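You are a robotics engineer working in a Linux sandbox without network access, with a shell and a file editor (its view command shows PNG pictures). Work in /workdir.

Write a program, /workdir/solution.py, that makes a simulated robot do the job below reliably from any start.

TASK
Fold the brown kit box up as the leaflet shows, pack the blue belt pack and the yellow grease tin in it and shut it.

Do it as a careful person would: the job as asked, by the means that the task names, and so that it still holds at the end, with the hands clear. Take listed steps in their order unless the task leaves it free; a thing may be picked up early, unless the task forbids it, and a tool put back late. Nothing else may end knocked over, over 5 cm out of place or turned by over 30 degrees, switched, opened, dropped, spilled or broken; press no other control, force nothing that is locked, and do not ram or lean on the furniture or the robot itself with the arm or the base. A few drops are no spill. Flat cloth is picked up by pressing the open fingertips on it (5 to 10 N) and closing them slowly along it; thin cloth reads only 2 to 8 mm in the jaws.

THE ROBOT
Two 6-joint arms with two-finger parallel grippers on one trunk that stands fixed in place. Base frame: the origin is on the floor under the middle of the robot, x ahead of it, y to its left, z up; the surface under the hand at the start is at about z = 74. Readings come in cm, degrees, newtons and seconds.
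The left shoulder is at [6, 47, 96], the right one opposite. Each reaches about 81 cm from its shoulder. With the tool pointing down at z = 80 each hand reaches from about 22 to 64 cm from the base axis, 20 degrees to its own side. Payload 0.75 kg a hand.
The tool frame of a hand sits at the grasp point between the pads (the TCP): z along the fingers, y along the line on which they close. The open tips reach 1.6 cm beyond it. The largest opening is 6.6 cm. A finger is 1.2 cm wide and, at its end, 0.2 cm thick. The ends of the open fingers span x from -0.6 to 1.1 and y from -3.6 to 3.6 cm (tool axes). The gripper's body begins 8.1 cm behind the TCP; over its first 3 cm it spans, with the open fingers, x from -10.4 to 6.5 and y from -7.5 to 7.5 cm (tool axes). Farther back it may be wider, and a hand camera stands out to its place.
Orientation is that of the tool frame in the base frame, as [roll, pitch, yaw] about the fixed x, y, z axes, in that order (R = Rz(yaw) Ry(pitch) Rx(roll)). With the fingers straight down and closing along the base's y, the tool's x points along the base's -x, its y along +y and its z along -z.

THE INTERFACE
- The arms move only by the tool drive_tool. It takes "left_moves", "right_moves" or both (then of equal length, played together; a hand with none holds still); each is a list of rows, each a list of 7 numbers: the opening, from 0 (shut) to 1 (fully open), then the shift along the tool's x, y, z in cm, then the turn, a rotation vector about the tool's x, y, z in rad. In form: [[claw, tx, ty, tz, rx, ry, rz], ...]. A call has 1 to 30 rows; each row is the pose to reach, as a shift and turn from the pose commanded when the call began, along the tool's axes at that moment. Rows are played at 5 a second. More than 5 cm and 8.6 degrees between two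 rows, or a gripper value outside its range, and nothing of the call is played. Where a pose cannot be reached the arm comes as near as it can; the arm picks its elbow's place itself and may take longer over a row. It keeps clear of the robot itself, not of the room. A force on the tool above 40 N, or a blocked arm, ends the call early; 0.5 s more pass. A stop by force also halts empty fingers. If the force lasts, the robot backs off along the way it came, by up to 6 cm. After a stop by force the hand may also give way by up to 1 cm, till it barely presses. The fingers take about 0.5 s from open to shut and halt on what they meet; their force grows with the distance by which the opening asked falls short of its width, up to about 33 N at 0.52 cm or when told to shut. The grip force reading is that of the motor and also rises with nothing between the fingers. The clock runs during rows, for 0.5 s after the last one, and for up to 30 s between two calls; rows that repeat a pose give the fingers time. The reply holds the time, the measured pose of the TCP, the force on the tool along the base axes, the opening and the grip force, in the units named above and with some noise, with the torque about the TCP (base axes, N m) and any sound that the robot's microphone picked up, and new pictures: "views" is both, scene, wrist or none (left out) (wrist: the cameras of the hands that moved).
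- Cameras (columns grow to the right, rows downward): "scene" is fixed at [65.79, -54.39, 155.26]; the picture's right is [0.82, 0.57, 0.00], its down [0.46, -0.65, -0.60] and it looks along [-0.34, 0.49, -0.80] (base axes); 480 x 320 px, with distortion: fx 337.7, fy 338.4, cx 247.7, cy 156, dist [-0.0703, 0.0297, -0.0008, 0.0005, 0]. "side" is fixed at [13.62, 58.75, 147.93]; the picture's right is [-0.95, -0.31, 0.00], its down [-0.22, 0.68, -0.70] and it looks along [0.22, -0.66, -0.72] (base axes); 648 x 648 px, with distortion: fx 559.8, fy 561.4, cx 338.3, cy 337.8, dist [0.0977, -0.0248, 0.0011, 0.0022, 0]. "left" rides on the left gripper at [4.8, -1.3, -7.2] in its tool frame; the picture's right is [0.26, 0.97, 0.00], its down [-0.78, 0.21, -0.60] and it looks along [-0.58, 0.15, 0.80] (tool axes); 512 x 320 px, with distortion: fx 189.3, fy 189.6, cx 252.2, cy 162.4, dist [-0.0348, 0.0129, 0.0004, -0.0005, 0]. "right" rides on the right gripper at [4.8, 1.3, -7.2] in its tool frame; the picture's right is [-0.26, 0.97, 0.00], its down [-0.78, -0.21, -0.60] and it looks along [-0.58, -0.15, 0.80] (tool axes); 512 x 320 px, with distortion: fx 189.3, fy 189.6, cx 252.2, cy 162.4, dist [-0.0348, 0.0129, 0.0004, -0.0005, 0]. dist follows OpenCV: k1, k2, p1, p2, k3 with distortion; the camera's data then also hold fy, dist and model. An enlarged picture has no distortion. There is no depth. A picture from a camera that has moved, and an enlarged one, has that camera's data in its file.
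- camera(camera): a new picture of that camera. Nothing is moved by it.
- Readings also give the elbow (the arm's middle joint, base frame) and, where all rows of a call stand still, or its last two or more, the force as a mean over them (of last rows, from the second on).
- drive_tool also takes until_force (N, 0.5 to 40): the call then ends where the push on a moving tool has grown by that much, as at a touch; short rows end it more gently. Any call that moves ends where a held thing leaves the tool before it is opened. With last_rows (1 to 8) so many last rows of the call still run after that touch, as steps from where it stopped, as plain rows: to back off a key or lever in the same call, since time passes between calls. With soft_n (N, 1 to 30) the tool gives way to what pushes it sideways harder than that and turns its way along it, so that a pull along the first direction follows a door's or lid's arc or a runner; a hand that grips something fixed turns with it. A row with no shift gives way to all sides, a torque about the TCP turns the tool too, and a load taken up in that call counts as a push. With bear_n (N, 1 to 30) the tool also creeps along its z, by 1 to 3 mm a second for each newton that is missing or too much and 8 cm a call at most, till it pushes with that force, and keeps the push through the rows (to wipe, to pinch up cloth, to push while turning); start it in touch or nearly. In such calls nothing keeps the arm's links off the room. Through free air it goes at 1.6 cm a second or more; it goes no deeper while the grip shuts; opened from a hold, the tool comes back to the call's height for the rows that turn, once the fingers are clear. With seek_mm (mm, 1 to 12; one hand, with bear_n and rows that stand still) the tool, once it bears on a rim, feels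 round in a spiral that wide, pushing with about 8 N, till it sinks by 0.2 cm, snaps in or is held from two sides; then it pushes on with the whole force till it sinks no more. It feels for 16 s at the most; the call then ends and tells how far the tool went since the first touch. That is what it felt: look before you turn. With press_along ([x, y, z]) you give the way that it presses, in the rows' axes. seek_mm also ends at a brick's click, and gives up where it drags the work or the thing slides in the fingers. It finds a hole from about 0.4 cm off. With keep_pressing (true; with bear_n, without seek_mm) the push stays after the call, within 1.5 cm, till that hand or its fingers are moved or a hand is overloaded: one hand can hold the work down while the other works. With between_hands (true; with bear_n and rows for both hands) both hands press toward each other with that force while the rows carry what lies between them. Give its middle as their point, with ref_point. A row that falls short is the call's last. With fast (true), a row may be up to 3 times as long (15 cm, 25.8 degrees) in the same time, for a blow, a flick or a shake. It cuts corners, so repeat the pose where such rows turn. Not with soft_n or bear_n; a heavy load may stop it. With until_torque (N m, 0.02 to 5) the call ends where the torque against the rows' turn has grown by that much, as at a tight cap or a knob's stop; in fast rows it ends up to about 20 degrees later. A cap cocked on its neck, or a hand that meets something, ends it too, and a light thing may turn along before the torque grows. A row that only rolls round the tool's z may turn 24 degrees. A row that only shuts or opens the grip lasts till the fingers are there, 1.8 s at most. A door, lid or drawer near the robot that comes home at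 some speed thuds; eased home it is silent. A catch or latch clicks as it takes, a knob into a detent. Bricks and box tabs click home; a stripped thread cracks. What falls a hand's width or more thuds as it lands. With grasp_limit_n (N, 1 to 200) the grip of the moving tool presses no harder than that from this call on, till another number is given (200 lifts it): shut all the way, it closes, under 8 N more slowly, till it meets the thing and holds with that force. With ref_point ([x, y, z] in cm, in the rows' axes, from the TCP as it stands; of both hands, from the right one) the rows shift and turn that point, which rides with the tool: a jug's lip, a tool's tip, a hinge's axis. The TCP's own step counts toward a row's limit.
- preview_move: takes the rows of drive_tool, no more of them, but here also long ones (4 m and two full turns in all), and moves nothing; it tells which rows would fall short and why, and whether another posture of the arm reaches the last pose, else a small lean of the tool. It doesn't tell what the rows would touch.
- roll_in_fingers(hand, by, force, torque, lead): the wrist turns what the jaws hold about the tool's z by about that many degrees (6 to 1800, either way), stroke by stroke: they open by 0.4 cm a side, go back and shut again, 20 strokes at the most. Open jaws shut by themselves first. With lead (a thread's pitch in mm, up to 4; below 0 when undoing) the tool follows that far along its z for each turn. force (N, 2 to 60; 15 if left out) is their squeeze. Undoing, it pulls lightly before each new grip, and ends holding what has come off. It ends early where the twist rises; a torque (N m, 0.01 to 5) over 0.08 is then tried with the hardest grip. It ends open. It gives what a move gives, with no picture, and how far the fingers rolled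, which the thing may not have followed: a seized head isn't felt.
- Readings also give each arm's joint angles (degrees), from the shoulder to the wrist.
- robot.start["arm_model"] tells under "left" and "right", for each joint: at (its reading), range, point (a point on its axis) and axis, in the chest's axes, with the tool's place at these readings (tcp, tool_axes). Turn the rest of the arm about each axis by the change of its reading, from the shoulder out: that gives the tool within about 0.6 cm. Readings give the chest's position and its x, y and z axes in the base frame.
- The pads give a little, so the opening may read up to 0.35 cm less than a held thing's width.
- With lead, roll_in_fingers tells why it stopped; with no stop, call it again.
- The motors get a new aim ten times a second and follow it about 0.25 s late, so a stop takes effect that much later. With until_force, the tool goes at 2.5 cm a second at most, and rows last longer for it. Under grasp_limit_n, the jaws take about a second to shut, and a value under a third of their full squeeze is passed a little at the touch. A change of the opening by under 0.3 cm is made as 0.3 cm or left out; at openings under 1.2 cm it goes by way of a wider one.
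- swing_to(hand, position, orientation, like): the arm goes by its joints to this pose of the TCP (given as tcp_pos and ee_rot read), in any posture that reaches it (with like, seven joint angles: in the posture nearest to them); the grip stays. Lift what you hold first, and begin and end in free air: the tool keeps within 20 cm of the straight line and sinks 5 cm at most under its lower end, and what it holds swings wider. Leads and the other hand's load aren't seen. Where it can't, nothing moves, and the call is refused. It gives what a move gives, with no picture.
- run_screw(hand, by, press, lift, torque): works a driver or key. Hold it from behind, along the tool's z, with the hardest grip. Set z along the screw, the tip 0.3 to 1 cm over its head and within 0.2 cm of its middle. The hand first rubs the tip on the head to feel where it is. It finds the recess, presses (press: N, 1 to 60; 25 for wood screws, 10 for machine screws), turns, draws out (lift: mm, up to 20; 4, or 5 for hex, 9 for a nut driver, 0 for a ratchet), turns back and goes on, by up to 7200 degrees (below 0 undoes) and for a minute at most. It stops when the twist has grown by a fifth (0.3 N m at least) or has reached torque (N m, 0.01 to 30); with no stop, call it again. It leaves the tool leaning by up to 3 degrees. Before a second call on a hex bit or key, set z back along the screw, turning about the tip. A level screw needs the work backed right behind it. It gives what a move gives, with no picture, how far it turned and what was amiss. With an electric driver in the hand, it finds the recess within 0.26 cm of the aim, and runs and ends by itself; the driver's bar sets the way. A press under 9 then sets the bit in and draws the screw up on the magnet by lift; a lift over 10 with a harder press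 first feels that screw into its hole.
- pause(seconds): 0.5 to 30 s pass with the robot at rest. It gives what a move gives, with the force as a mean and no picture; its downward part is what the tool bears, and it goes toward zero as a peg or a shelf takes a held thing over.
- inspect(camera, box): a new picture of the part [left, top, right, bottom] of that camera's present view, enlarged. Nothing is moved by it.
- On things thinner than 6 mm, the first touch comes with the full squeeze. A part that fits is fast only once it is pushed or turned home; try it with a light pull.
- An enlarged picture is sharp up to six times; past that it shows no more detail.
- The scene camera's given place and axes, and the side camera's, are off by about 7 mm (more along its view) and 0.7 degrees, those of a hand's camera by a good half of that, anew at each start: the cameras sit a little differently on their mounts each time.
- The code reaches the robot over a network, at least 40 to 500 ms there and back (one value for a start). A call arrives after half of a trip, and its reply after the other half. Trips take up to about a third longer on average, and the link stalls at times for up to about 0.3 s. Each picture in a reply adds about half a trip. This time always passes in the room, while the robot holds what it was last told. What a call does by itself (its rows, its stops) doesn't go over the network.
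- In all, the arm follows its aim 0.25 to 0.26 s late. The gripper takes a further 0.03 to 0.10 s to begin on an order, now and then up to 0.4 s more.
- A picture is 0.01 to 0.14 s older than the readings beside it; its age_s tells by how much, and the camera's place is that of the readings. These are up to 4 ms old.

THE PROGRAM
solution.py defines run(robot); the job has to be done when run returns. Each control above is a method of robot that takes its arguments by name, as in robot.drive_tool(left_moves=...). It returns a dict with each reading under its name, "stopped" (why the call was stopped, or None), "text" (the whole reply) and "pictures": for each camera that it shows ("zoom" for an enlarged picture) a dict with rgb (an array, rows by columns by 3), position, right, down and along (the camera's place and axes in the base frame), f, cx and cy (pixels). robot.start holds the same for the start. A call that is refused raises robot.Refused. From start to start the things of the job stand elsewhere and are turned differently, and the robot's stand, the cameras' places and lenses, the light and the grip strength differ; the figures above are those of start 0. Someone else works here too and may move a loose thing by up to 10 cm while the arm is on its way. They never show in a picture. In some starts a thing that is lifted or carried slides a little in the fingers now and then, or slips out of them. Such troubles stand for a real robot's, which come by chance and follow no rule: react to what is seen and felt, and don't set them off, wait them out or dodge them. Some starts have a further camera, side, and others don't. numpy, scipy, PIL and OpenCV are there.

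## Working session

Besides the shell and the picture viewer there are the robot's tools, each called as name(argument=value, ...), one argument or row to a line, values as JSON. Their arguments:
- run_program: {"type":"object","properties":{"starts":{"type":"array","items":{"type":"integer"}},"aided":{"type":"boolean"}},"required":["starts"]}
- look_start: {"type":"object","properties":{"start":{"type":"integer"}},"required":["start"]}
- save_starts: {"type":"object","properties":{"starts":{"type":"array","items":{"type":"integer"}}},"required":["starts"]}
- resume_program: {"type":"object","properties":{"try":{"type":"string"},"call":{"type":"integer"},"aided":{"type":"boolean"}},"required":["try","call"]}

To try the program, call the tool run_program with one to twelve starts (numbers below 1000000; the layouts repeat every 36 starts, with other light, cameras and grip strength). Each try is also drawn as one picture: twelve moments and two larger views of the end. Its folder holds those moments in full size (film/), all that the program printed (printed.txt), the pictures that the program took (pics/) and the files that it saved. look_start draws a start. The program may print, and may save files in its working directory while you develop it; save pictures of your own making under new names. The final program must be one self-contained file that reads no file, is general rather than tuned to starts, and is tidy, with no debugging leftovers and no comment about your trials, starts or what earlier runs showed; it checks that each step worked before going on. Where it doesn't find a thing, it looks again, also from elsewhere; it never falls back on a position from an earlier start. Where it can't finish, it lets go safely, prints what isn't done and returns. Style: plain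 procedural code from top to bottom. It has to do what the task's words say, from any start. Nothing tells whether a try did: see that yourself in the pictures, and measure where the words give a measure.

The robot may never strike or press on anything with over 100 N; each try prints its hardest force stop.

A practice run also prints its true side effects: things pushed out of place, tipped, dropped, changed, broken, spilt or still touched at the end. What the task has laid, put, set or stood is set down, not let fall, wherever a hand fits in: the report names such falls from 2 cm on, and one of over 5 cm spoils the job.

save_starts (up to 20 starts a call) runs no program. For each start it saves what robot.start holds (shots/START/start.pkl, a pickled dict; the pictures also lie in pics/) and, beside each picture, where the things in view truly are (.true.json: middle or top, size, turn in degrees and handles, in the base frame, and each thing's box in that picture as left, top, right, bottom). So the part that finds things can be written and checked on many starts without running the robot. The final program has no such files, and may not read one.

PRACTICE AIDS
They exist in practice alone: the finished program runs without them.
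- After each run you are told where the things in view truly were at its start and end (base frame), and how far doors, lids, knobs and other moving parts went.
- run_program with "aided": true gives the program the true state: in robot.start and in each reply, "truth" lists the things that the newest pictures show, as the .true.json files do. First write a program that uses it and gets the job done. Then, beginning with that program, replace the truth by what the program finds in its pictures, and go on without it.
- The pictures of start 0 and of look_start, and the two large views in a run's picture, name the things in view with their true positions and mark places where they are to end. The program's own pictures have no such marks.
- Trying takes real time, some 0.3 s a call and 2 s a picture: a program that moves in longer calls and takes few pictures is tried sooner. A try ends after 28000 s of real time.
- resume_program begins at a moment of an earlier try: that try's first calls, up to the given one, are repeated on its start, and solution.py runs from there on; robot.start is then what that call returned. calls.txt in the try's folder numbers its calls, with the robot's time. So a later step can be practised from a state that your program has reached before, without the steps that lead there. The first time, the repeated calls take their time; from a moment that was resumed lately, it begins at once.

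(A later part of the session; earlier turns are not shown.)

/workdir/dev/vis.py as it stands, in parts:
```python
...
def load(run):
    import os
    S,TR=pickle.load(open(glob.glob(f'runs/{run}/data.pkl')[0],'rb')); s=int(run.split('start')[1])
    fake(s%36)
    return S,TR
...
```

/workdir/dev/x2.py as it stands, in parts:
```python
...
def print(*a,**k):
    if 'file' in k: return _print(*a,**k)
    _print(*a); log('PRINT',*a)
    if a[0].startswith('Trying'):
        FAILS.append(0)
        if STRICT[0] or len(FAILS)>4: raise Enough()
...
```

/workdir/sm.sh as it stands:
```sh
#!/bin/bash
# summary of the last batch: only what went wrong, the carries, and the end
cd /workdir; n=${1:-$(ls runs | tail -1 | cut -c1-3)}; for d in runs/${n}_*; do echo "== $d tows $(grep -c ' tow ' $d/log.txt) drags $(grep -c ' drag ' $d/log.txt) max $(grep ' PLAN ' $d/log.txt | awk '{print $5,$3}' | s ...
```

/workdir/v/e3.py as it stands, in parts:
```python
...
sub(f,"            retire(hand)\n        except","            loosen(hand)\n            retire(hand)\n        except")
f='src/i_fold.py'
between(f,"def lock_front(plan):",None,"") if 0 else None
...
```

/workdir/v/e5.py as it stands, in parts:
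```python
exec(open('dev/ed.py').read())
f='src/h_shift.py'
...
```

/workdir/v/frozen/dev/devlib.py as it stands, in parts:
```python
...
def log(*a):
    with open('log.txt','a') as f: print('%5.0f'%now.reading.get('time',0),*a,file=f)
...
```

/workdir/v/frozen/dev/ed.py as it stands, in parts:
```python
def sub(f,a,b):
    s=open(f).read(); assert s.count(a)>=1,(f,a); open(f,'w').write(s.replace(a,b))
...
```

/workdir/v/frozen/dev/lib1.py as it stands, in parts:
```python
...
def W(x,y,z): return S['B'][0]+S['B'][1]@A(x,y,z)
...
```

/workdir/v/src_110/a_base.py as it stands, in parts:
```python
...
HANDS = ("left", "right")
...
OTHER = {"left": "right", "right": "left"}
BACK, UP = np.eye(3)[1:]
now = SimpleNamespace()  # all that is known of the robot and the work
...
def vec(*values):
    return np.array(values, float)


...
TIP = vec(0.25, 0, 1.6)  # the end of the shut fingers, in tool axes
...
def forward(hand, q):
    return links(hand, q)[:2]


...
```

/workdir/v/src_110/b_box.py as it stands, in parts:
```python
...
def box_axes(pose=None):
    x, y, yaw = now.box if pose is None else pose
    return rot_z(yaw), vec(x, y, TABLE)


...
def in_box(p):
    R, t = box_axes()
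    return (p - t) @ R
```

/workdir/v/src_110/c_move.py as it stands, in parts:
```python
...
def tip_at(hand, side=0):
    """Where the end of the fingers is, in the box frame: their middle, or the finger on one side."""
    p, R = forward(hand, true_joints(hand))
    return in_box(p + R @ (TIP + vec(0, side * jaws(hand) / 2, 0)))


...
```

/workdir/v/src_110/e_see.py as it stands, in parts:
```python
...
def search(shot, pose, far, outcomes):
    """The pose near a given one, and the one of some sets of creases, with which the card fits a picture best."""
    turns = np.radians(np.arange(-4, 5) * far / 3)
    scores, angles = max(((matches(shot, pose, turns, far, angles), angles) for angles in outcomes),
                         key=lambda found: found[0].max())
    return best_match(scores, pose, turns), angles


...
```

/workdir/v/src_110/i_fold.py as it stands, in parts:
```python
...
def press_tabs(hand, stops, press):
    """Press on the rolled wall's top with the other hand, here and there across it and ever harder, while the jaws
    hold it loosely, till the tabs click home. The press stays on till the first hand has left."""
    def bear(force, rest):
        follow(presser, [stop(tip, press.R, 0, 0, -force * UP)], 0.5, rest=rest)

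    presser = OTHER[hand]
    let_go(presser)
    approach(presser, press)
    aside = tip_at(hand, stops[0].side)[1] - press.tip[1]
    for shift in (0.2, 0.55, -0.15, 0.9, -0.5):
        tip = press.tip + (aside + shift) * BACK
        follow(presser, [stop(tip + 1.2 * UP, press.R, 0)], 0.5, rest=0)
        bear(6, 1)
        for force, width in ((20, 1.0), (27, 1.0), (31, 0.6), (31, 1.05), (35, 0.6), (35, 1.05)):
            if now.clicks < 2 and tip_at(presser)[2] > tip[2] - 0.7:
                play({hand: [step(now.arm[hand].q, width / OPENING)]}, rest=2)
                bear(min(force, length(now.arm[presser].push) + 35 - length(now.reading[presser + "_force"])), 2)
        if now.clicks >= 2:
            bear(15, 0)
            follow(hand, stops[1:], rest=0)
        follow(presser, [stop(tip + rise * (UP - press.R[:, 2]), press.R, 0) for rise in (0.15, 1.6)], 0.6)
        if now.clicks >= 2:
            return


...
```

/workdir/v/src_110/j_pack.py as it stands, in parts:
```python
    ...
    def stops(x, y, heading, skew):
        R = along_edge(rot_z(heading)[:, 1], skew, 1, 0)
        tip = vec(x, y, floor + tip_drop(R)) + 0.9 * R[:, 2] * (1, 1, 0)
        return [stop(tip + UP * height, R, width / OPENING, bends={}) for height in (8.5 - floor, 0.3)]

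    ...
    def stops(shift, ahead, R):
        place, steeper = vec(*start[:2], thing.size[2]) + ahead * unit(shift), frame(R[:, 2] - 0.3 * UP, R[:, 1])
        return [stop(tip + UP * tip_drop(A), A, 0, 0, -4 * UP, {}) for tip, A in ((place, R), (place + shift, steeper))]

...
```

```bash
cd /workdir && cat > dev/lk2.py <<'P'
import sys,re,glob,pickle,os
src=''.join(open(f).read() for f in sorted(glob.glob('/workdir/src/[a-y]_*.py'))); exec(src)
T=lambda f:float(re.findall(r'([\d.]+)\.pkl',f)[0])
for run in sorted(glob.glob('/workdir/runs/*_start*')):
    if int(os.path.basename(run)[:3])<int(sys.argv[1]) or not os.path.exists(run+'/texts.txt') or not os.path.exists(run+'/log.txt'): continue
    L=open(run+'/log.txt').read().split('\n')
    for i,l0 in enumerate(L):
        if 'PLAN front' not in l0: continue
        t0=float(l0.split()[0]); A={'l':'left','r':'right'}[l0.split()[3]]
        t1=next((float(l.split()[0]) for l in L[i+1:] if re.search('DONE|FAILED|PRINT|END',l)),None)
        cks=[f for f in glob.glob(run+'/ck_*.pkl') if T(f)<t0+30]
        if not cks or t1 is None: continue
        vars(now).update(pickle.load(open(max(cks,key=T),'rb'))); o=[]; was=9; 
        for l in open(run+'/texts.txt'):
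            t=float(l.split()[0])
            if t0<=t<=t1 and 'drive_tool' in l:
                J=re.findall(r'\((\[[^\]]*\]), (\[[^\]]*\])\)',l); W=dict(zip(HANDS,map(float,re.search(r'W=([\d.]+)/([\d.]+)',l).groups()))); P={};F={};RR={}
                for h,(q,f) in zip(HANDS,J):
                    q=np.radians(np.delete(eval(q),2))+now.arm[h].offset; p,R=forward(h,q); P[h]=in_box(p+R@TIP); F[h]=eval(f)[2]; RR[h]=box_axes()[0].T@R
                B=OTHER[A]
                if P[A][2]<2.5 and P[A][1]<-6 and -9<P[B][1]<-4 and P[B][2]<6.6 or 'click' in l:
                    if was>6.6: o.append('| ln%.0f WT%s'%(np.degrees(np.arcsin(RR[B][1,2])),re.search(r'WT=(\d+)',l).group(1)))
                    s='%.1f/%.1f/%.0f%s'%(P[B][1]-P[A][1]+W[A]/2,P[B][2],F[B],'*'*l.count('click'))
                    if was>6.6 or F[B]>9 and abs(F[B]-lastF)>3 or 'click' in l: o.append(s)
                    lastF=F[B]
                    if 'click' in l: break
                was=P[B][2] if -9<P[B][1]<-4 else 9
        print(os.path.basename(run)[:3],os.path.basename(run)[9:],*o)
P
python3 dev/lk2.py 70 | cut -c1-330
```

```text
Traceback (most recent call last):
  File "/workdir/dev/lk2.py", line 17, in <module>
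    J=re.findall(r'\((\[[^\]]*\]), (\[[^\]]*\])\)',l); W=dict(zip(HANDS,map(float,re.search(r'W=([\d.]+)/([\d.]+)',l).groups()))); P={};F={};RR={}
                                                                                  ^^^^^^^^^^^^^^^^^^^^^^^^^^^^^^^^^^^^^^^^^^
AttributeError: 'NoneType' object has no attribute 'groups'
```

```bash
cd /workdir && sed -i "s/if t0<=t<=t1 and 'drive_tool' in l:/if t0<=t<=t1 and 'drive_tool' in l and ' W=' in l and 'WT=' in l:/" dev/lk2.py && python3 dev/lk2.py 70 | cut -c1-300
```

```text
078 39
078 39
078 39
078 39
078 39
080 39 | ln-4 WT60 0.9/6.0/8 0.9/5.9/30 | ln-4 WT73 1.5/5.8/8 1.7/5.8/29 2.4/4.5/24**
081 39 | ln-4 WT60 1.0/6.0/9 0.9/5.9/31 0.9/5.7/29 0.8/5.7/28 0.8/5.7/29 1.0/5.7/30 0.9/5.7/29 | ln-4 WT62 1.2/6.1/8 0.9/5.9/30 1.0/5.9/31 1.0/5.9/30 1.0/5.8/29 1.3/5.9/28 1.3/5.8/30
082 39 | ln-4 WT57 1.2/6.1/11 1.2/6.1/14 1.3/6.0/19 1.3/5.9/23
083 36 | ln-10 WT71 1.1/5.4/2 1.2/5.1/17 | ln-9 WT70 1.6/5.2/4 | ln-10 WT70 0.7/5.8/7 0.6/5.8/20 0.7/5.9/25 0.8/5.7/27**
083 37 | ln-21 WT60 1.1/5.7/6 | ln-20 WT57 1.8/4.9/2 | ln-21 WT57 0.5/6.0/8 0.5/5.9/19 0.5/5.8/26 0.7/5.7/27**
083 39 | ln-38 WT59 1.2/5.9/8 1.5/5.6/13 1.4/5.5/18 1.1/5.5/20 1.1/5.3/20**
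083 58 | ln-20 WT70 1.2/5.4/2 | ln-20 WT78 2.0/4.9/3 | ln-20 WT80 0.7/5.7/5 0.7/5.7/5**
090 37
090 37
090 37
090 37
090 37
090 37
091 37
091 37
092 40 | ln-20 WT72 1.6/5.3/5 | ln-20 WT72 1.6/5.5/2 | ln-21 WT72 0.6/6.1/9 0.5/6.1/19 0.6/5.9/25**
092 41 | ln-20 WT71 1.7/4.8/2 | ln-20 WT71 1.7/5.3/2 | ln-21 WT71 1.0/5.8/5 1.3/5.3/17**
092 43 | ln-11 WT60 1.2/5.8/8 1.3/5.6/19**
092 45 | ln-20 WT83 2.3/5.2/5 | ln-20 WT73 2.5/5.4/2 2.7/5.1/16 | ln-20 WT70 1.9/5.3/3 | ln-20 WT70 3.2/5.2/6 | ln-21 WT70 1.3/5.7/6 1.2/5.6/16 1.2/5.5/23 1.2/5.5/22**
092 45 | ln-21 WT82 1.2/5.6/3 1.6/4.9/15 | ln-20 WT81 1.7/5.4/3 1.8/5.1/16 | ln-21 WT82 0.8/5.9/9 0.8/5.8/19 0.8/5.7/25 | ln-20 WT94 2.4/5.1/4 | ln-21 WT94 0.5/5.9/9 0.6/5.8/19 0.6/5.8/24 0.4/5.7/28 0.4/5.7/32
092 45 | ln-3 WT93 1.4/5.5/9
092 45 | ln-33 WT92 1.5/5.3/2 | ln-34 WT92 1.9/5.4/2 | ln-34 WT92 0.9/5.6/4 0.9/5.4/15 | ln-34 WT90 2.3/5.3/3 | ln-34 WT90 0.5/5.9/6 0.4/5.7/18 0.4/5.7/25 0.3/5.7/30
093 54 | ln-23 WT60 1.5/4.9/5 | ln-23 WT60 1.8/4.9/3 | ln-23 WT60 0.9/5.9/8 1.1/5.7/20 1.0/5.6/26 1.0/5.6/29 1.2/5.4/25**
093 63 | ln-34 WT70 1.1/5.6/3 1.6/4.7/12 | ln-34 WT78 1.7/5.5/2 2.0/4.6/17 | ln-34 WT79 1.0/5.5/3 1.2/5.1/16**
093 81 | ln-11 WT60 1.4/5.1/4 | ln-11 WT60 1.6/5.0/2 | ln-12 WT60 0.7/6.1/9 0.8/5.9/20**
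093 83 | ln-12 WT60 1.1/6.2/12 1.2/6.1/22 1.3/6.1/29 1.2/6.1/32 1.5/5.8/30**
106 38 | ln-19 WT72 1.7/4.9/3 | ln-20 WT72 1.6/5.3/2 | ln-21 WT73 0.8/6.0/7 0.9/5.9/5**
106 49 | ln-10 WT60 1.6/5.0/1 | ln-11 WT60 1.7/5.2/1 | ln-11 WT60 0.8/6.0/8 0.8/5.8/21 0.9/5.8/26 1.0/5.7/27**
106 72 | ln-20 WT78 2.2/4.9/2 | ln-20 WT71 2.3/5.4/3 2.6/4.8/14 | ln-20 WT70 1.8/5.2/3 | ln-20 WT70 3.1/5.0/2 | ln-20 WT70 1.4/5.3/2
106 72 | ln-20 WT71 1.5/4.9/3 | ln-20 WT71 1.6/5.3/2 | ln-21 WT76 0.7/5.7/6 0.9/5.5/18**
106 94 | ln-34 WT71 1.3/5.3/2 | ln-34 WT71 1.6/5.5/2 2.3/4.4/13 | ln-34 WT69 1.1/5.4/3 | ln-33 WT69 2.4/5.0/2 | ln-33 WT69 0.8/5.5/6 0.8/5.4/17 0.9/5.3/10 1.4/4.5/13
106 94 | ln-29 WT71 1.3/5.4/3 | ln-30 WT71 1.7/5.5/3 1.8/5.1/13 | ln-29 WT76 1.1/5.5/2 1.0/5.4/15**
```

```bash
cd /workdir && python3 - <<'P'
exec(open('dev/ed.py').read())
f='src/i_fold.py'
sub(f,"""    aside = tip_at(hand, stops[0].side)[1] - press.tip[1]
    for shift in (0.2, 0.55, -0.15, 0.9, -0.5):
        tip = press.tip + (aside + shift) * BACK
""","""    outer_face = tip_at(hand, -stops[0].side)[1]
    for inward in (0.7, 0.4, 1.0, 0.15, 1.3):
        tip = vec(press.tip[0], outer_face + inward, press.tip[2])
""")
sub(f,"tip_at(presser)[2] > tip[2] - 0.7","tip_at(presser)[2] > tip[2] - 0.85")
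P
./mk.sh dev/x2.py && cut -c1-40 v/sim3.txt | awk '{printf "%s; ", $0} END{print ""}' | cut -c1-1500
```

```text
 0 ok   max3.6  72s (44,8,176) D(39,8,19;  1 ok   max2.0  60s (40,12,7) s-R:1.9 T(;  2 ok   max2.4  54s (26,1,20) D(32,4,21);  3 ok   max2.3  28s (39,2,22) s+L:1.4 s-;  4 ok   max2.1  63s (36,4,-33) s+R:2.1 T;  5 ok   max2.3  40s (32,-2,-26) s+R:2.0 ;  6 ok   max2.9  50s (39,19,6) s+L:1.8 T(;  7 ok   max2.3  51s (36,14,-154) s-L:1.3;  8 ok   max2.3  24s (42,5,9) s-R:1.6 s+L;  9 ok   max2.7  71s (36,12,47) s+L:1.3 T; 10 ok   max2.9  74s (39,17,-6) s+L:2.2 T; 11 ok   max2.4  62s (28,11,14) s+L:1.6 A; 12 ok   max2.3  44s (34,7,-30) s+R:2.1 T; 13 ok   max2.8  50s (34,7,34) s+L:1.2 T(; 14 ok   max2.2  68s (38,10,-19) s-L:2.2 ; 15 ok   max2.1  67s (43,5,-3) D(41,2,37); 16 ok   max2.1  58s (45,4,-4) s-L:2.0 T(; 17 ok   max2.8  41s (33,4,17) s+L:1.4 T(; 18 ok   max3.4  71s (34,13,31) s+L:2.3 T; 19 ok   max2.8  49s (38,5,-9) D(37,5,8) ; 20 ok   max2.0  65s (41,4,-29) s-L:1.3 s; 21 ok   max2.2  45s (44,-1,17) s-R:1.5 T; 22 ok   max3.3  82s (32,0,-10) s+R:2.0 T; 23 ok   max2.2  44s (36,3,11) s+L:1.7 T(; 24 ok   max2.7  46s (36,1,-33) s+R:1.6 T; 25 ok   max2.5  39s (39,0,5) s+L:2.1 T(4; 26 ok   max1.9  54s (43,9,-33) s-L:1.8 T; 27 ok   max2.7  52s (31,18,56) s+L:1.3 T; 28 ok   max2.3  59s (39,17,-175) s-L:2.0; 29 ok   max2.3  53s (35,11,45) s+L:1.1 T; 30 ok   max2.5  52s (44,2,-1) D(40,6,14); 31 ok   max2.2  24s (41,-1,-21) s-L:1.4 ; 32 ok   max2.6  32s (35,1,15) s+L:1.5 T(; 33 ok   max2.9  42s (44,14,6) D(41,5,34); 34 ok   max2.2  36s (46,3,0) s-R:1.9 T(4; 35 ok   max2.2  26s (41,1,10) 
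```

run_program(
  starts=[101,113,125,135],
  aided=true,
)

```text
start 101: the program ran to its end; ended at 1158 s after 394 calls; force stops 0; side effects: none; picture: runs/115_start101/film.png
truly, at the start (base frame, cm): brown kit box middle [35.3, 11.1, 74.1], turned 45.0 degrees; blue belt pack middle [34.9, -20.7, 75.0], turned -135.0 degrees; brown kit box inside top [35.2, 11.2, 74.3], turned 45.0 degrees; yellow grease tin middle [29.0, -33.2, 75.0], turned 97.0 degrees; brown kit box back wall middle [28.1, 18.4, 74.1], turned to -0.0 degrees (shut 90.0, open 0.0); brown kit box left side middle [26.9, 2.8, 74.1], turned to 0.0 degrees (shut 90.0, open 0.0); brown kit box front wall middle [42.6, 3.7, 74.1], turned to -0.0 degrees (shut 90.0, open 0.0); brown kit box left back ear middle [19.7, 10.1, 74.1], turned to 0.0 degrees (shut 90.0, open 0.0); brown kit box right side middle [43.8, 19.3, 74.1], turned to -0.0 degrees (shut 90.0, open 0.0); brown kit box wall top middle [44.7, 1.6, 74.1], turned to -0.0 degrees (shut 90.0, open 0.0); brown kit box left front ear middle [34.1, -4.5, 74.1], turned to -0.0 degrees (shut 90.0, open 0.0); brown kit box right back ear middle [36.6, 26.6, 74.1], turned to 0.0 degrees (shut 90.0, open 0.0); brown kit box right front ear middle [50.9, 12.0, 74.1], turned to -0.0 degrees (shut 90.0, open 0.0); brown kit box inner wall middle [46.7, -0.5, 74.1], turned to -0.0 degrees (shut 90.0, open 0.0); brown kit box lid middle [21.2, 25.4, 74.1], turned to -0.0 degrees (shut 90.0, open 0.0); brown kit box left lid wing middle [13.3, 18.1, 74.1], turned to 0.0 degrees (shut 90.0, open 0.0)
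truly, at the end (base frame, cm): brown kit box middle [43.7, 4.8, 74.1], turned -6.0 degrees; blue belt pack middle [40.1, 6.0, 75.3], turned -97.0 degrees; brown kit box inside top [43.7, 5.0, 74.3], turned -6.0 degrees; yellow grease tin middle [46.8, 5.0, 75.3], turned -56.0 degrees; brown kit box left back ear middle [38.3, 12.8, 76.8], turned to 89.5 degrees (shut 90.0, open 0.0); brown kit box back wall middle [44.6, 12.5, 76.8], turned to 87.8 degrees (shut 90.0, open 0.0); brown kit box left lid wing middle [35.1, 6.2, 77.1], turned to 89.4 degrees (shut 90.0, open 0.0); brown kit box left side middle [34.6, 5.8, 76.8], turned to 90.3 degrees (shut 90.0, open 0.0); brown kit box lid middle [43.8, 5.5, 79.1], turned to 94.9 degrees (shut 90.0, open 0.0); brown kit box right back ear middle [50.7, 11.5, 76.8], turned to 89.5 degrees (shut 90.0, open 0.0); brown kit box wall top middle [42.9, -2.5, 79.5], turned to 80.0 degrees (shut 90.0, open 0.0); brown kit box left front ear middle [36.7, -1.8, 76.8], turned to 89.6 degrees (shut 90.0, open 0.0); brown kit box front wall middle [42.9, -2.8, 76.8], turned to 89.6 degrees (shut 90.0, open 0.0); brown kit box inner wall middle [42.9, -2.1, 77.0], turned to 99.2 degrees (shut 90.0, open 0.0); brown kit box lid flap middle [43.0, -1.6, 76.6], turned to 84.9 degrees (shut 90.0, open 0.0); brown kit box right front ear middle [49.1, -3.1, 76.8], turned to 89.6 degrees (shut 90.0, open 0.0)
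truly, parts that move: brown kit box back wall turns from 90 (shut) to 0 (open) degrees: -0 at the start, -1.1 to 90.6 on the way, 87.8 at the end; brown kit box left side turns from 90 (shut) to 0 (open) degrees: 0 at the start, 0 to 161.3 on the way, 90.3 at the end; brown kit box front wall turns from 90 (shut) to 0 (open) degrees: -0 at the start, -0 to 90.6 on the way, 89.6 at the end; brown kit box left back ear turns from 90 (shut) to 0 (open) degrees: 0 at the start, -78.9 to 172 on the way, 89.5 at the end; brown kit box right side turns from 90 (shut) to 0 (open) degrees: -0 at the start, -0 to 161.6 on the way, 89.7 at the end; brown kit box wall top turns from 90 (shut) to 0 (open) degrees: -0 at the start, -0 to 80.1 on the way, 80 at the end; brown kit box left front ear turns from 90 (shut) to 0 (open) degrees: -0 at the start, -78.9 to 172 on the way, 89.6 at the end; brown kit box right back ear turns from 90 (shut) to 0 (open) degrees: 0 at the start, -78.9 to 172 on the way, 89.5 at the end
The box is folded, packed and shut.

start 113: the program ran to its end; ended at 1294 s after 456 calls; force stops 0; side effects: none; picture: runs/115_start113/film.png
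truly, at the start (base frame, cm): brown kit box middle [32.2, -1.6, 74.1], turned -26.0 degrees; blue belt pack middle [29.7, -28.6, 75.0], turned 138.0 degrees; brown kit box inside top [32.3, -1.5, 74.3], turned -26.0 degrees; yellow grease tin middle [43.1, -32.1, 75.0], turned 33.0 degrees; brown kit box front wall middle [27.7, -10.9, 74.1], turned to -0.0 degrees (shut 90.0, open 0.0); brown kit box left side middle [21.7, 3.6, 74.1], turned to 0.0 degrees (shut 90.0, open 0.0); brown kit box wall top middle [26.4, -13.6, 74.1], turned to -0.0 degrees (shut 90.0, open 0.0); brown kit box left front ear middle [17.1, -5.6, 74.1], turned to -0.0 degrees (shut 90.0, open 0.0); brown kit box back wall middle [36.8, 7.6, 74.1], turned to -0.0 degrees (shut 90.0, open 0.0); brown kit box inner wall middle [25.1, -16.2, 74.1], turned to -0.0 degrees (shut 90.0, open 0.0); brown kit box right side middle [42.8, -6.9, 74.1], turned to 0.0 degrees (shut 90.0, open 0.0); brown kit box left back ear middle [26.2, 12.8, 74.1], turned to 0.0 degrees (shut 90.0, open 0.0); brown kit box right front ear middle [38.3, -16.0, 74.1], turned to -0.0 degrees (shut 90.0, open 0.0); brown kit box right back ear middle [47.4, 2.3, 74.1], turned to 0.0 degrees (shut 90.0, open 0.0); brown kit box lid middle [41.2, 16.4, 74.1], turned to 0.0 degrees (shut 90.0, open 0.0); brown kit box left lid wing middle [31.7, 21.5, 74.1], turned to 0.0 degrees (shut 90.0, open 0.0)
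truly, at the end (base frame, cm): brown kit box middle [35.5, 0.5, 74.1], turned -22.0 degrees; blue belt pack middle [32.0, 2.1, 75.3], turned -112.0 degrees; brown kit box inside top [35.6, 0.7, 74.3], turned -22.0 degrees; yellow grease tin middle [38.8, -0.1, 75.3], turned -25.0 degrees; brown kit box left back ear middle [32.5, 9.7, 76.8], turned to 89.6 degrees (shut 90.0, open 0.0); brown kit box wall top middle [32.8, -6.3, 79.5], turned to 79.0 degrees (shut 90.0, open 0.0); brown kit box right front ear middle [38.6, -8.6, 76.8], turned to 89.6 degrees (shut 90.0, open 0.0); brown kit box front wall middle [32.7, -6.6, 76.8], turned to 89.6 degrees (shut 90.0, open 0.0); brown kit box back wall middle [38.4, 7.8, 76.8], turned to 87.7 degrees (shut 90.0, open 0.0); brown kit box inner wall middle [33.0, -5.9, 77.0], turned to 100.1 degrees (shut 90.0, open 0.0); brown kit box lid flap middle [33.1, -5.5, 77.1], turned to 86.9 degrees (shut 90.0, open 0.0); brown kit box left lid wing middle [27.6, 4.2, 77.3], turned to 89.3 degrees (shut 90.0, open 0.0); brown kit box left front ear middle [27.0, -4.0, 76.8], turned to 89.6 degrees (shut 90.0, open 0.0); brown kit box left side middle [27.0, 3.9, 76.8], turned to 89.9 degrees (shut 90.0, open 0.0); brown kit box lid middle [35.8, 1.2, 79.4], turned to 92.9 degrees (shut 90.0, open 0.0); brown kit box right back ear middle [44.1, 5.0, 76.8], turned to 89.8 degrees (shut 90.0, open 0.0)
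truly, parts that move: brown kit box front wall turns from 90 (shut) to 0 (open) degrees: -0 at the start, -0.1 to 90.6 on the way, 89.6 at the end; brown kit box left side turns from 90 (shut) to 0 (open) degrees: 0 at the start, 0 to 160.8 on the way, 89.9 at the end; brown kit box wall top turns from 90 (shut) to 0 (open) degrees: -0 at the start, -0 to 81.4 on the way, 79 at the end; brown kit box left front ear turns from 90 (shut) to 0 (open) degrees: -0 at the start, -77.7 to 172 on the way, 89.6 at the end; brown kit box back wall turns from 90 (shut) to 0 (open) degrees: -0 at the start, -0.6 to 90.6 on the way, 87.7 at the end; brown kit box inner wall turns from 90 (shut) to 0 (open) degrees: -0 at the start, -0 to 132.7 on the way, 100.1 at the end; brown kit box right side turns from 90 (shut) to 0 (open) degrees: 0 at the start, 0 to 161 on the way, 89.4 at the end; brown kit box left back ear turns from 90 (shut) to 0 (open) degrees: 0 at the start, -77.7 to 172 on the way, 89.6 at the end
Trying again, since a hand was out of reach, approached as far as the arm can: row 2 (row 2: the arm would meet the robot's body; short by 0.8 cm and 1.0 degrees)
Trying again, since a hand was out of reach, approached as far as the arm can: row 2 (row 2: the arm would meet the robot's body; short by 0.7 cm and 1.0 degrees)
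Trying again, since a hand was out of reach, approached as far as the arm can: row 2 (row 2: the arm would meet the robot's body; short by 0.7 cm and 1.0 degrees)
The box is folded, packed and shut.

start 125: the program ran to its end; ended at 1253 s after 483 calls; force stops 1, the hardest at 40 N; side effects: none; picture: runs/115_start125/film.png
truly, at the start (base frame, cm): brown kit box middle [32.6, 4.0, 74.1], turned 17.0 degrees; blue belt pack middle [42.5, -27.1, 75.0], turned 36.0 degrees; brown kit box inside top [32.6, 4.2, 74.3], turned 17.0 degrees; yellow grease tin middle [25.8, -24.6, 75.0], turned 34.0 degrees; brown kit box back wall middle [29.6, 13.9, 74.1], turned to -0.0 degrees (shut 90.0, open 0.0); brown kit box right side middle [43.9, 7.5, 74.1], turned to 0.0 degrees (shut 90.0, open 0.0); brown kit box right back ear middle [40.9, 17.3, 74.1], turned to 0.0 degrees (shut 90.0, open 0.0); brown kit box front wall middle [35.7, -5.9, 74.1], turned to -0.0 degrees (shut 90.0, open 0.0); brown kit box left side middle [21.3, 0.5, 74.1], turned to 0.0 degrees (shut 90.0, open 0.0); brown kit box right front ear middle [46.9, -2.3, 74.1], turned to -0.0 degrees (shut 90.0, open 0.0); brown kit box wall top middle [36.5, -8.7, 74.1], turned to -0.0 degrees (shut 90.0, open 0.0); brown kit box left back ear middle [18.3, 10.4, 74.1], turned to 0.0 degrees (shut 90.0, open 0.0); brown kit box lid middle [26.7, 23.3, 74.1], turned to 0.0 degrees (shut 90.0, open 0.0); brown kit box inner wall middle [37.4, -11.5, 74.1], turned to -0.0 degrees (shut 90.0, open 0.0); brown kit box left front ear middle [24.3, -9.3, 74.1], turned to -0.0 degrees (shut 90.0, open 0.0); brown kit box right lid wing middle [36.9, 26.7, 74.1], turned to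 0.0 degrees (shut 90.0, open 0.0)
truly, at the end (base frame, cm): brown kit box middle [34.1, -5.5, 74.1], turned -29.0 degrees; blue belt pack middle [30.7, -3.7, 75.3], turned 61.0 degrees; brown kit box inside top [34.2, -5.3, 74.3], turned -29.0 degrees; yellow grease tin middle [36.8, -7.2, 75.3], turned -121.0 degrees; brown kit box wall top middle [30.6, -11.9, 79.5], turned to 90.0 degrees (shut 90.0, open 0.0); brown kit box right front ear middle [36.0, -14.9, 76.8], turned to 89.6 degrees (shut 90.0, open 0.0); brown kit box front wall middle [30.4, -12.2, 76.8], turned to 89.5 degrees (shut 90.0, open 0.0); brown kit box inner wall middle [30.8, -11.6, 76.8], turned to 89.3 degrees (shut 90.0, open 0.0); brown kit box lid flap middle [31.0, -11.2, 76.7], turned to 85.3 degrees (shut 90.0, open 0.0); brown kit box left front ear middle [25.1, -8.9, 76.8], turned to 89.6 degrees (shut 90.0, open 0.0); brown kit box right side middle [42.1, -9.9, 76.8], turned to 90.3 degrees (shut 90.0, open 0.0); brown kit box right lid wing middle [42.0, -9.3, 77.1], turned to 88.1 degrees (shut 90.0, open 0.0); brown kit box lid middle [34.5, -4.9, 79.2], turned to 94.5 degrees (shut 90.0, open 0.0); brown kit box left back ear middle [32.2, 4.0, 76.8], turned to 89.5 degrees (shut 90.0, open 0.0); brown kit box left lid wing middle [26.8, -0.9, 77.1], turned to 91.8 degrees (shut 90.0, open 0.0); brown kit box left side middle [26.1, -1.0, 76.8], turned to 89.7 degrees (shut 90.0, open 0.0)
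truly, parts that move: brown kit box back wall turns from 90 (shut) to 0 (open) degrees: -0 at the start, -0.9 to 90.5 on the way, 87.8 at the end; brown kit box right side turns from 90 (shut) to 0 (open) degrees: 0 at the start, 0 to 160.8 on the way, 90.3 at the end; brown kit box right back ear turns from 90 (shut) to 0 (open) degrees: 0 at the start, -77.3 to 172 on the way, 89.5 at the end; brown kit box front wall turns from 90 (shut) to 0 (open) degrees: -0 at the start, -0.1 to 90.6 on the way, 89.5 at the end; brown kit box left side turns from 90 (shut) to 0 (open) degrees: 0 at the start, 0 to 161.8 on the way, 89.7 at the end; brown kit box right front ear turns from 90 (shut) to 0 (open) degrees: -0 at the start, -77.4 to 172 on the way, 89.6 at the end; brown kit box wall top turns from 90 (shut) to 0 (open) degrees: -0 at the start, -0 to 97.8 on the way, 90 at the end; brown kit box left back ear turns from 90 (shut) to 0 (open) degrees: 0 at the start, -78.9 to 172 on the way, 89.5 at the end
Trying again, since a hand was stopped in row 30 (left hand): the force on the tool passed its limit at 40 N (the readings are from after the stop); the commanded pose is now the measured one
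Trying again, since a hand was out of reach, approached as far as the arm can: row 2 (row 2: the arm would meet the robot's body; short by 0.5 cm and 1.0 degrees)
The box is folded, packed and shut.

start 135: the program ran to its end; ended at 1347 s after 508 calls; force stops 0; side effects: none; picture: runs/115_start135/film.png
truly, at the start (base frame, cm): brown kit box middle [31.3, 17.6, 74.1], turned 56.0 degrees; blue belt pack middle [54.1, -18.8, 75.0], turned -51.0 degrees; brown kit box inside top [31.2, 17.7, 74.3], turned 56.0 degrees; yellow grease tin middle [50.7, -5.8, 75.0], turned -143.0 degrees; brown kit box right side middle [38.0, 27.4, 74.1], turned to 0.0 degrees (shut 90.0, open 0.0); brown kit box right front ear middle [46.4, 21.6, 74.1], turned to -0.0 degrees (shut 90.0, open 0.0); brown kit box right back ear middle [29.5, 33.1, 74.1], turned to 0.0 degrees (shut 90.0, open 0.0); brown kit box front wall middle [39.9, 11.8, 74.1], turned to -0.0 degrees (shut 90.0, open 0.0); brown kit box wall top middle [42.3, 10.1, 74.1], turned to -0.0 degrees (shut 90.0, open 0.0); brown kit box inner wall middle [44.8, 8.5, 74.1], turned to -0.0 degrees (shut 90.0, open 0.0); brown kit box back wall middle [22.8, 23.4, 74.1], turned to -0.0 degrees (shut 90.0, open 0.0); leaflet middle [68.1, 37.9, 87.3], turned -48.0 degrees; brown kit box right lid wing middle [20.4, 38.0, 74.1], turned to 0.0 degrees (shut 90.0, open 0.0); brown kit box left side middle [24.7, 7.8, 74.1], turned to 0.0 degrees (shut 90.0, open 0.0); brown kit box left front ear middle [33.2, 2.1, 74.1], turned to -0.0 degrees (shut 90.0, open 0.0); brown kit box lid middle [14.7, 28.9, 74.1], turned to 0.0 degrees (shut 90.0, open 0.0)
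truly, at the end (base frame, cm): brown kit box middle [43.3, -3.8, 74.1], turned -171.0 degrees; blue belt pack middle [39.4, -4.9, 75.3], turned 99.0 degrees; brown kit box inside top [43.3, -4.0, 74.3], turned -171.0 degrees; yellow grease tin middle [46.2, -4.1, 75.3], turned -136.0 degrees; brown kit box right back ear middle [38.3, -12.1, 76.8], turned to 89.6 degrees (shut 90.0, open 0.0); brown kit box back wall middle [44.5, -11.5, 76.8], turned to 87.8 degrees (shut 90.0, open 0.0); brown kit box right lid wing middle [34.9, -5.7, 77.2], turned to 94.1 degrees (shut 90.0, open 0.0); brown kit box right side middle [34.2, -5.3, 76.8], turned to 89.6 degrees (shut 90.0, open 0.0); brown kit box wall top middle [42.1, 3.4, 79.5], turned to 89.4 degrees (shut 90.0, open 0.0); brown kit box lid middle [43.4, -4.5, 79.2], turned to 94.1 degrees (shut 90.0, open 0.0); brown kit box left back ear middle [50.6, -10.1, 76.8], turned to 89.5 degrees (shut 90.0, open 0.0); brown kit box right front ear middle [35.9, 2.4, 76.8], turned to 89.6 degrees (shut 90.0, open 0.0); brown kit box front wall middle [42.0, 3.8, 76.8], turned to 89.5 degrees (shut 90.0, open 0.0); leaflet middle [68.1, 37.9, 87.3], turned -48.0 degrees; brown kit box inner wall middle [42.1, 3.0, 76.8], turned to 89.8 degrees (shut 90.0, open 0.0); brown kit box lid flap middle [42.2, 2.6, 76.8], turned to 85.7 degrees (shut 90.0, open 0.0)
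truly, parts that move: brown kit box right side turns from 90 (shut) to 0 (open) degrees: 0 at the start, 0 to 161.7 on the way, 89.6 at the end; brown kit box right front ear turns from 90 (shut) to 0 (open) degrees: -0 at the start, -78.9 to 172 on the way, 89.6 at the end; brown kit box right back ear turns from 90 (shut) to 0 (open) degrees: 0 at the start, -78.9 to 172 on the way, 89.6 at the end; brown kit box front wall turns from 90 (shut) to 0 (open) degrees: -0 at the start, -0.3 to 90.5 on the way, 89.5 at the end; brown kit box wall top turns from 90 (shut) to 0 (open) degrees: -0 at the start, -0.1 to 97.5 on the way, 89.4 at the end; brown kit box inner wall turns from 90 (shut) to 0 (open) degrees: -0 at the start, -0 to 109.9 on the way, 89.8 at the end; brown kit box back wall turns from 90 (shut) to 0 (open) degrees: -0 at the start, -1.2 to 90.5 on the way, 87.8 at the end; brown kit box right lid wing turns from 90 (shut) to 0 (open) degrees: 0 at the start, 0 to 172 on the way, 94.1 at the end
Trying again, since a hand was stopped in row 21 (left hand): the arm was blocked; the commanded pose is now the measured one
The box is folded, packed and shut.
```

```bash
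cd /workdir; ./sm.sh 115 170; for s in 101 113 125 135; do echo == $s; grep "front\|lid\|END" runs/115_start$s/log.txt | cut -c1-170; done; python3 dev/lk2.py 115 | cut -c1-250
```

```text
== runs/115_start101 tows 7 drags 0 max 2.2 w-
 1154 PRINT The box is folded, packed and shut.
 1158 END LS=90 RS=90 LF=90 RF=90 LB=90 RB=90 FW=90 WT=80 IW=99 BW=88 LID=95 LW=89 RW=90 FL=85 [([40.1, 6.0, 75.3], -97.0, 0), ([46.8, 5.0, 75.3], -56.0, 0)]
== runs/115_start113 tows 7 drags 0 max 2.2 flap
  810 PRINT Trying again, since out of reach, approached as far as the arm can: row 2 (row 2: the arm would meet the robot's body; short by 0.8 cm and 1.0 degrees)
  830 PRINT Trying again, since out of reach, approached as far as the arm can: row 2 (row 2: the arm would meet the robot's body; short by 0.7 cm and 1.0 degrees)
  857 PRINT Trying again, since out of reach, approached as far as the arm can: row 2 (row 2: the arm would meet the robot's body; short by 0.7 cm and 1.0 degrees)
 1106 CARRY grease tin r 0.0 False [ 43.68 -32.2  138.43] [([35.3, -12.9, 75.3], -96.0, 0), ([48.1, -30.2, 75.0], 36.0, 0)]
 1116 FAILED grease tin  (39,-13,354) e(0.4,0.1,0.1)
 1289 PRINT The box is folded, packed and shut.
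 1294 END LS=90 RS=89 LF=90 RF=90 LB=90 RB=90 FW=90 WT=79 IW=100 BW=88 LID=93 LW=89 RW=95 FL=87 [([32.0, 2.1, 75.3], -112.0, 0), ([38.8, -0.1, 75.3], -25.0, 0)]
== runs/115_start125 tows 9 drags 0 max 3.9 s-
  232 PRINT Trying again, since stopped in row 30 (left hand):  40 N 
  751 PRINT Trying again, since out of reach, approached as far as the arm can: row 2 (row 2: the arm would meet the robot's body; short by 0.5 cm and 1.0 degrees)
 1121 FAILED lid BW=88/90 LID=93/72 LW=92/93 FL=86/90 (34,-5,-26) e(-0.2,-0.1,0.2)
 1185 FAILED lid  (34,-5,-28) e(-0.2,-0.1,0.1)
 1249 PRINT The box is folded, packed and shut.
 1253 END LS=90 RS=90 LF=90 RF=90 LB=90 RB=90 FW=90 WT=90 IW=89 BW=88 LID=94 LW=92 RW=88 FL=85 [([30.7, -3.7, 75.3], 61.0, 0), ([36.8, -7.2, 75.3], -121.0, 0)]
== runs/115_start135 tows 10 drags 0 max 2.5 s-
  148   prise 24
  522 PRINT Trying again, since stopped in row 21 (left hand): the arm was blocked; the commanded pose is now the measured one
  528   read_box failed 36 left e-+ share 0.18 38 [4.   4.55]
  532   read_box failed 37 left e-+ share 0.21 44 [88.  0.]
  543   read_box failed 38 left e-+ share 0.20 36 [8.   4.55]
  549   read_box failed 39 left e-+ share 0.48 79 [4.   8.92]
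  556   read_box failed 40 left e-+ share 0.21 44 [88.  0.]
  568   read_box failed 41 left e-+ share 0.21 42 [4.   4.32]
  574   read_box failed 42 left e-+ share 0.46 76 [0.  7.7]
  581   read_box failed 43 left e-+ share 0.19 39 [88.  0.]
  592   read_box failed 44 left e-+ share 0.21 37 [88.  0.]
  969   prise 20
 1343 PRINT The box is folded, packed and shut.
 1347 END LS=90 RS=90 LF=90 RF=90 LB=90 RB=90 FW=90 WT=89 IW=90 BW=88 LID=94 LW=90 RW=94 FL=86 [([39.4, -4.9, 75.3], 99.0, 0), ([46.2, -4.1, 75.3], -136.0, 0)]
== 101
  637 PLAN front r 1.5 (0,-14.8) (-0.2,0.5) 1 hold (0,5.5) (0.1,-0.5)
  700 DONE front RS=90/90 LF=90/90 RF=90/90 FW=90/90 WT=80/90 IW=99/90 (43,-4,-12) e(0.4,-0.3,-0.8)
 1036 PLAN lid l 1.0 (0,28.7) (-0,-0.3) 0 hold (0,-6.9) (-0.2,0.7)
 1154 DONE lid LB=90/89 BW=88/86 LID=95/91 FL=85/90 (44,5,-7) e(0.4,-0.2,-1.4)
 1158 END LS=90 RS=90 LF=90 RF=90 LB=90 RB=90 FW=90 WT=80 IW=99 BW=88 LID=95 LW=89 RW=90 FL=85 [([40.1, 6.0, 75.3], -97.0, 0), ([46.8, 5.0, 75.3], -56.0, 0)]
== 113
  639 PLAN front r 1.8 (0,-14.8) (-0.2,0.5) 1 hold (0,5.5) (-0.1,-0.7)
  702 DONE front LS=90/90 LF=90/90 RF=90/90 FW=90/90 WT=80/90 IW=99/90 (40,-1,354) e(0.3,0.1,0.4)
 1173 PLAN lid l 1.0 (0,28.7) (-0,-0.3) 0 hold (0,-6.9) (-0.4,0.7)
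 1289 DONE lid RS=89/90 LB=90/90 BW=88/87 LID=93/91 LW=89/100 FL=87/90 (36,1,338) e(0.4,0.1,0.3)
 1294 END LS=90 RS=89 LF=90 RF=90 LB=90 RB=90 FW=90 WT=79 IW=100 BW=88 LID=93 LW=89 RW=95 FL=87 [([32.0, 2.1, 75.3], -112.0, 0), ([38.8, -0.1, 75.3], -25.0, 0)]
== 125
  618 PLAN front r 2.2 (0,-14.6) (-0.2,0.5) 1 hold (0,5.5) (-0.1,-0.5)
  676 DONE front LS=90/90 RS=91/90 FW=90/90 WT=92/90 IW=88/90 (41,3,-6) e(-0.1,-0.3,-0.5)
 1014 PLAN lid l 1.5 (0,28.7) (0.2,-0.3) 0 hold (0,-6.9) (-0.4,0.7)
 1121 FAILED lid BW=88/90 LID=93/72 LW=92/93 FL=86/90 (34,-5,-26) e(-0.2,-0.1,0.2)
 1121 PLAN lid l 0.8 (0,19) (-0,-0.7) 0 hold (0,-6.9) (-0.4,0.7)
 1185 FAILED lid  (34,-5,-28) e(-0.2,-0.1,0.1)
 1185 PLAN lid l 1.3 (0,19) (-0,-0.7) 0 hold (0,-6.9) (-0.4,0.7)
 1249 DONE lid LID=94/90 (34,-5,-28) e(-0.1,0.0,0.8)
 1253 END LS=90 RS=90 LF=90 RF=90 LB=90 RB=90 FW=90 WT=90 IW=89 BW=88 LID=94 LW=92 RW=88 FL=85 [([30.7, -3.7, 75.3], 61.0, 0), ([36.8, -7.2, 75.3], -121.0, 0)]
== 135
  780 PLAN front l 2.1 (0,-14.7) (0.2,0.5) -1 hold (0,5.5) (0.1,-0.5)
  852 DONE front LS=90/90 RS=89/90 FW=90/90 WT=86/90 IW=93/90 (38,7,165) e(-0.1,0.1,-0.3)
 1237 PLAN lid r 1.0 (0,28.7) (-0,-0.3) 0 hold (0,-6.9) (0.2,0.7)
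 1343 DONE lid LB=90/94 RB=90/93 WT=89/90 IW=90/90 BW=88/85 LID=94/92 FL=86/90 (43,-4,189) e(-0.2,0.1,0.4)
 1347 END LS=90 RS=90 LF=90 RF=90 LB=90 RB=90 FW=90 WT=89 IW=90 BW=88 LID=94 LW=90 RW=94 FL=86 [([39.4, -4.9, 75.3], 99.0, 0), ([46.2, -4.1, 75.3], -136.0, 0)]
115 101 | ln-12 WT60 0.7/6.3/12 0.7/6.3/22 0.6/6.3/28 0.8/6.1/31**
115 113 | ln-11 WT60 0.8/5.9/7 1.0/5.7/18 1.0/5.7/20**
115 125 | ln-3 WT73 0.7/5.8/8 0.8/5.8/8**
115 135 | ln-34 WT71 0.8/6.0/6 | ln-34 WT80 0.5/6.0/6 0.5/5.9/6**
```

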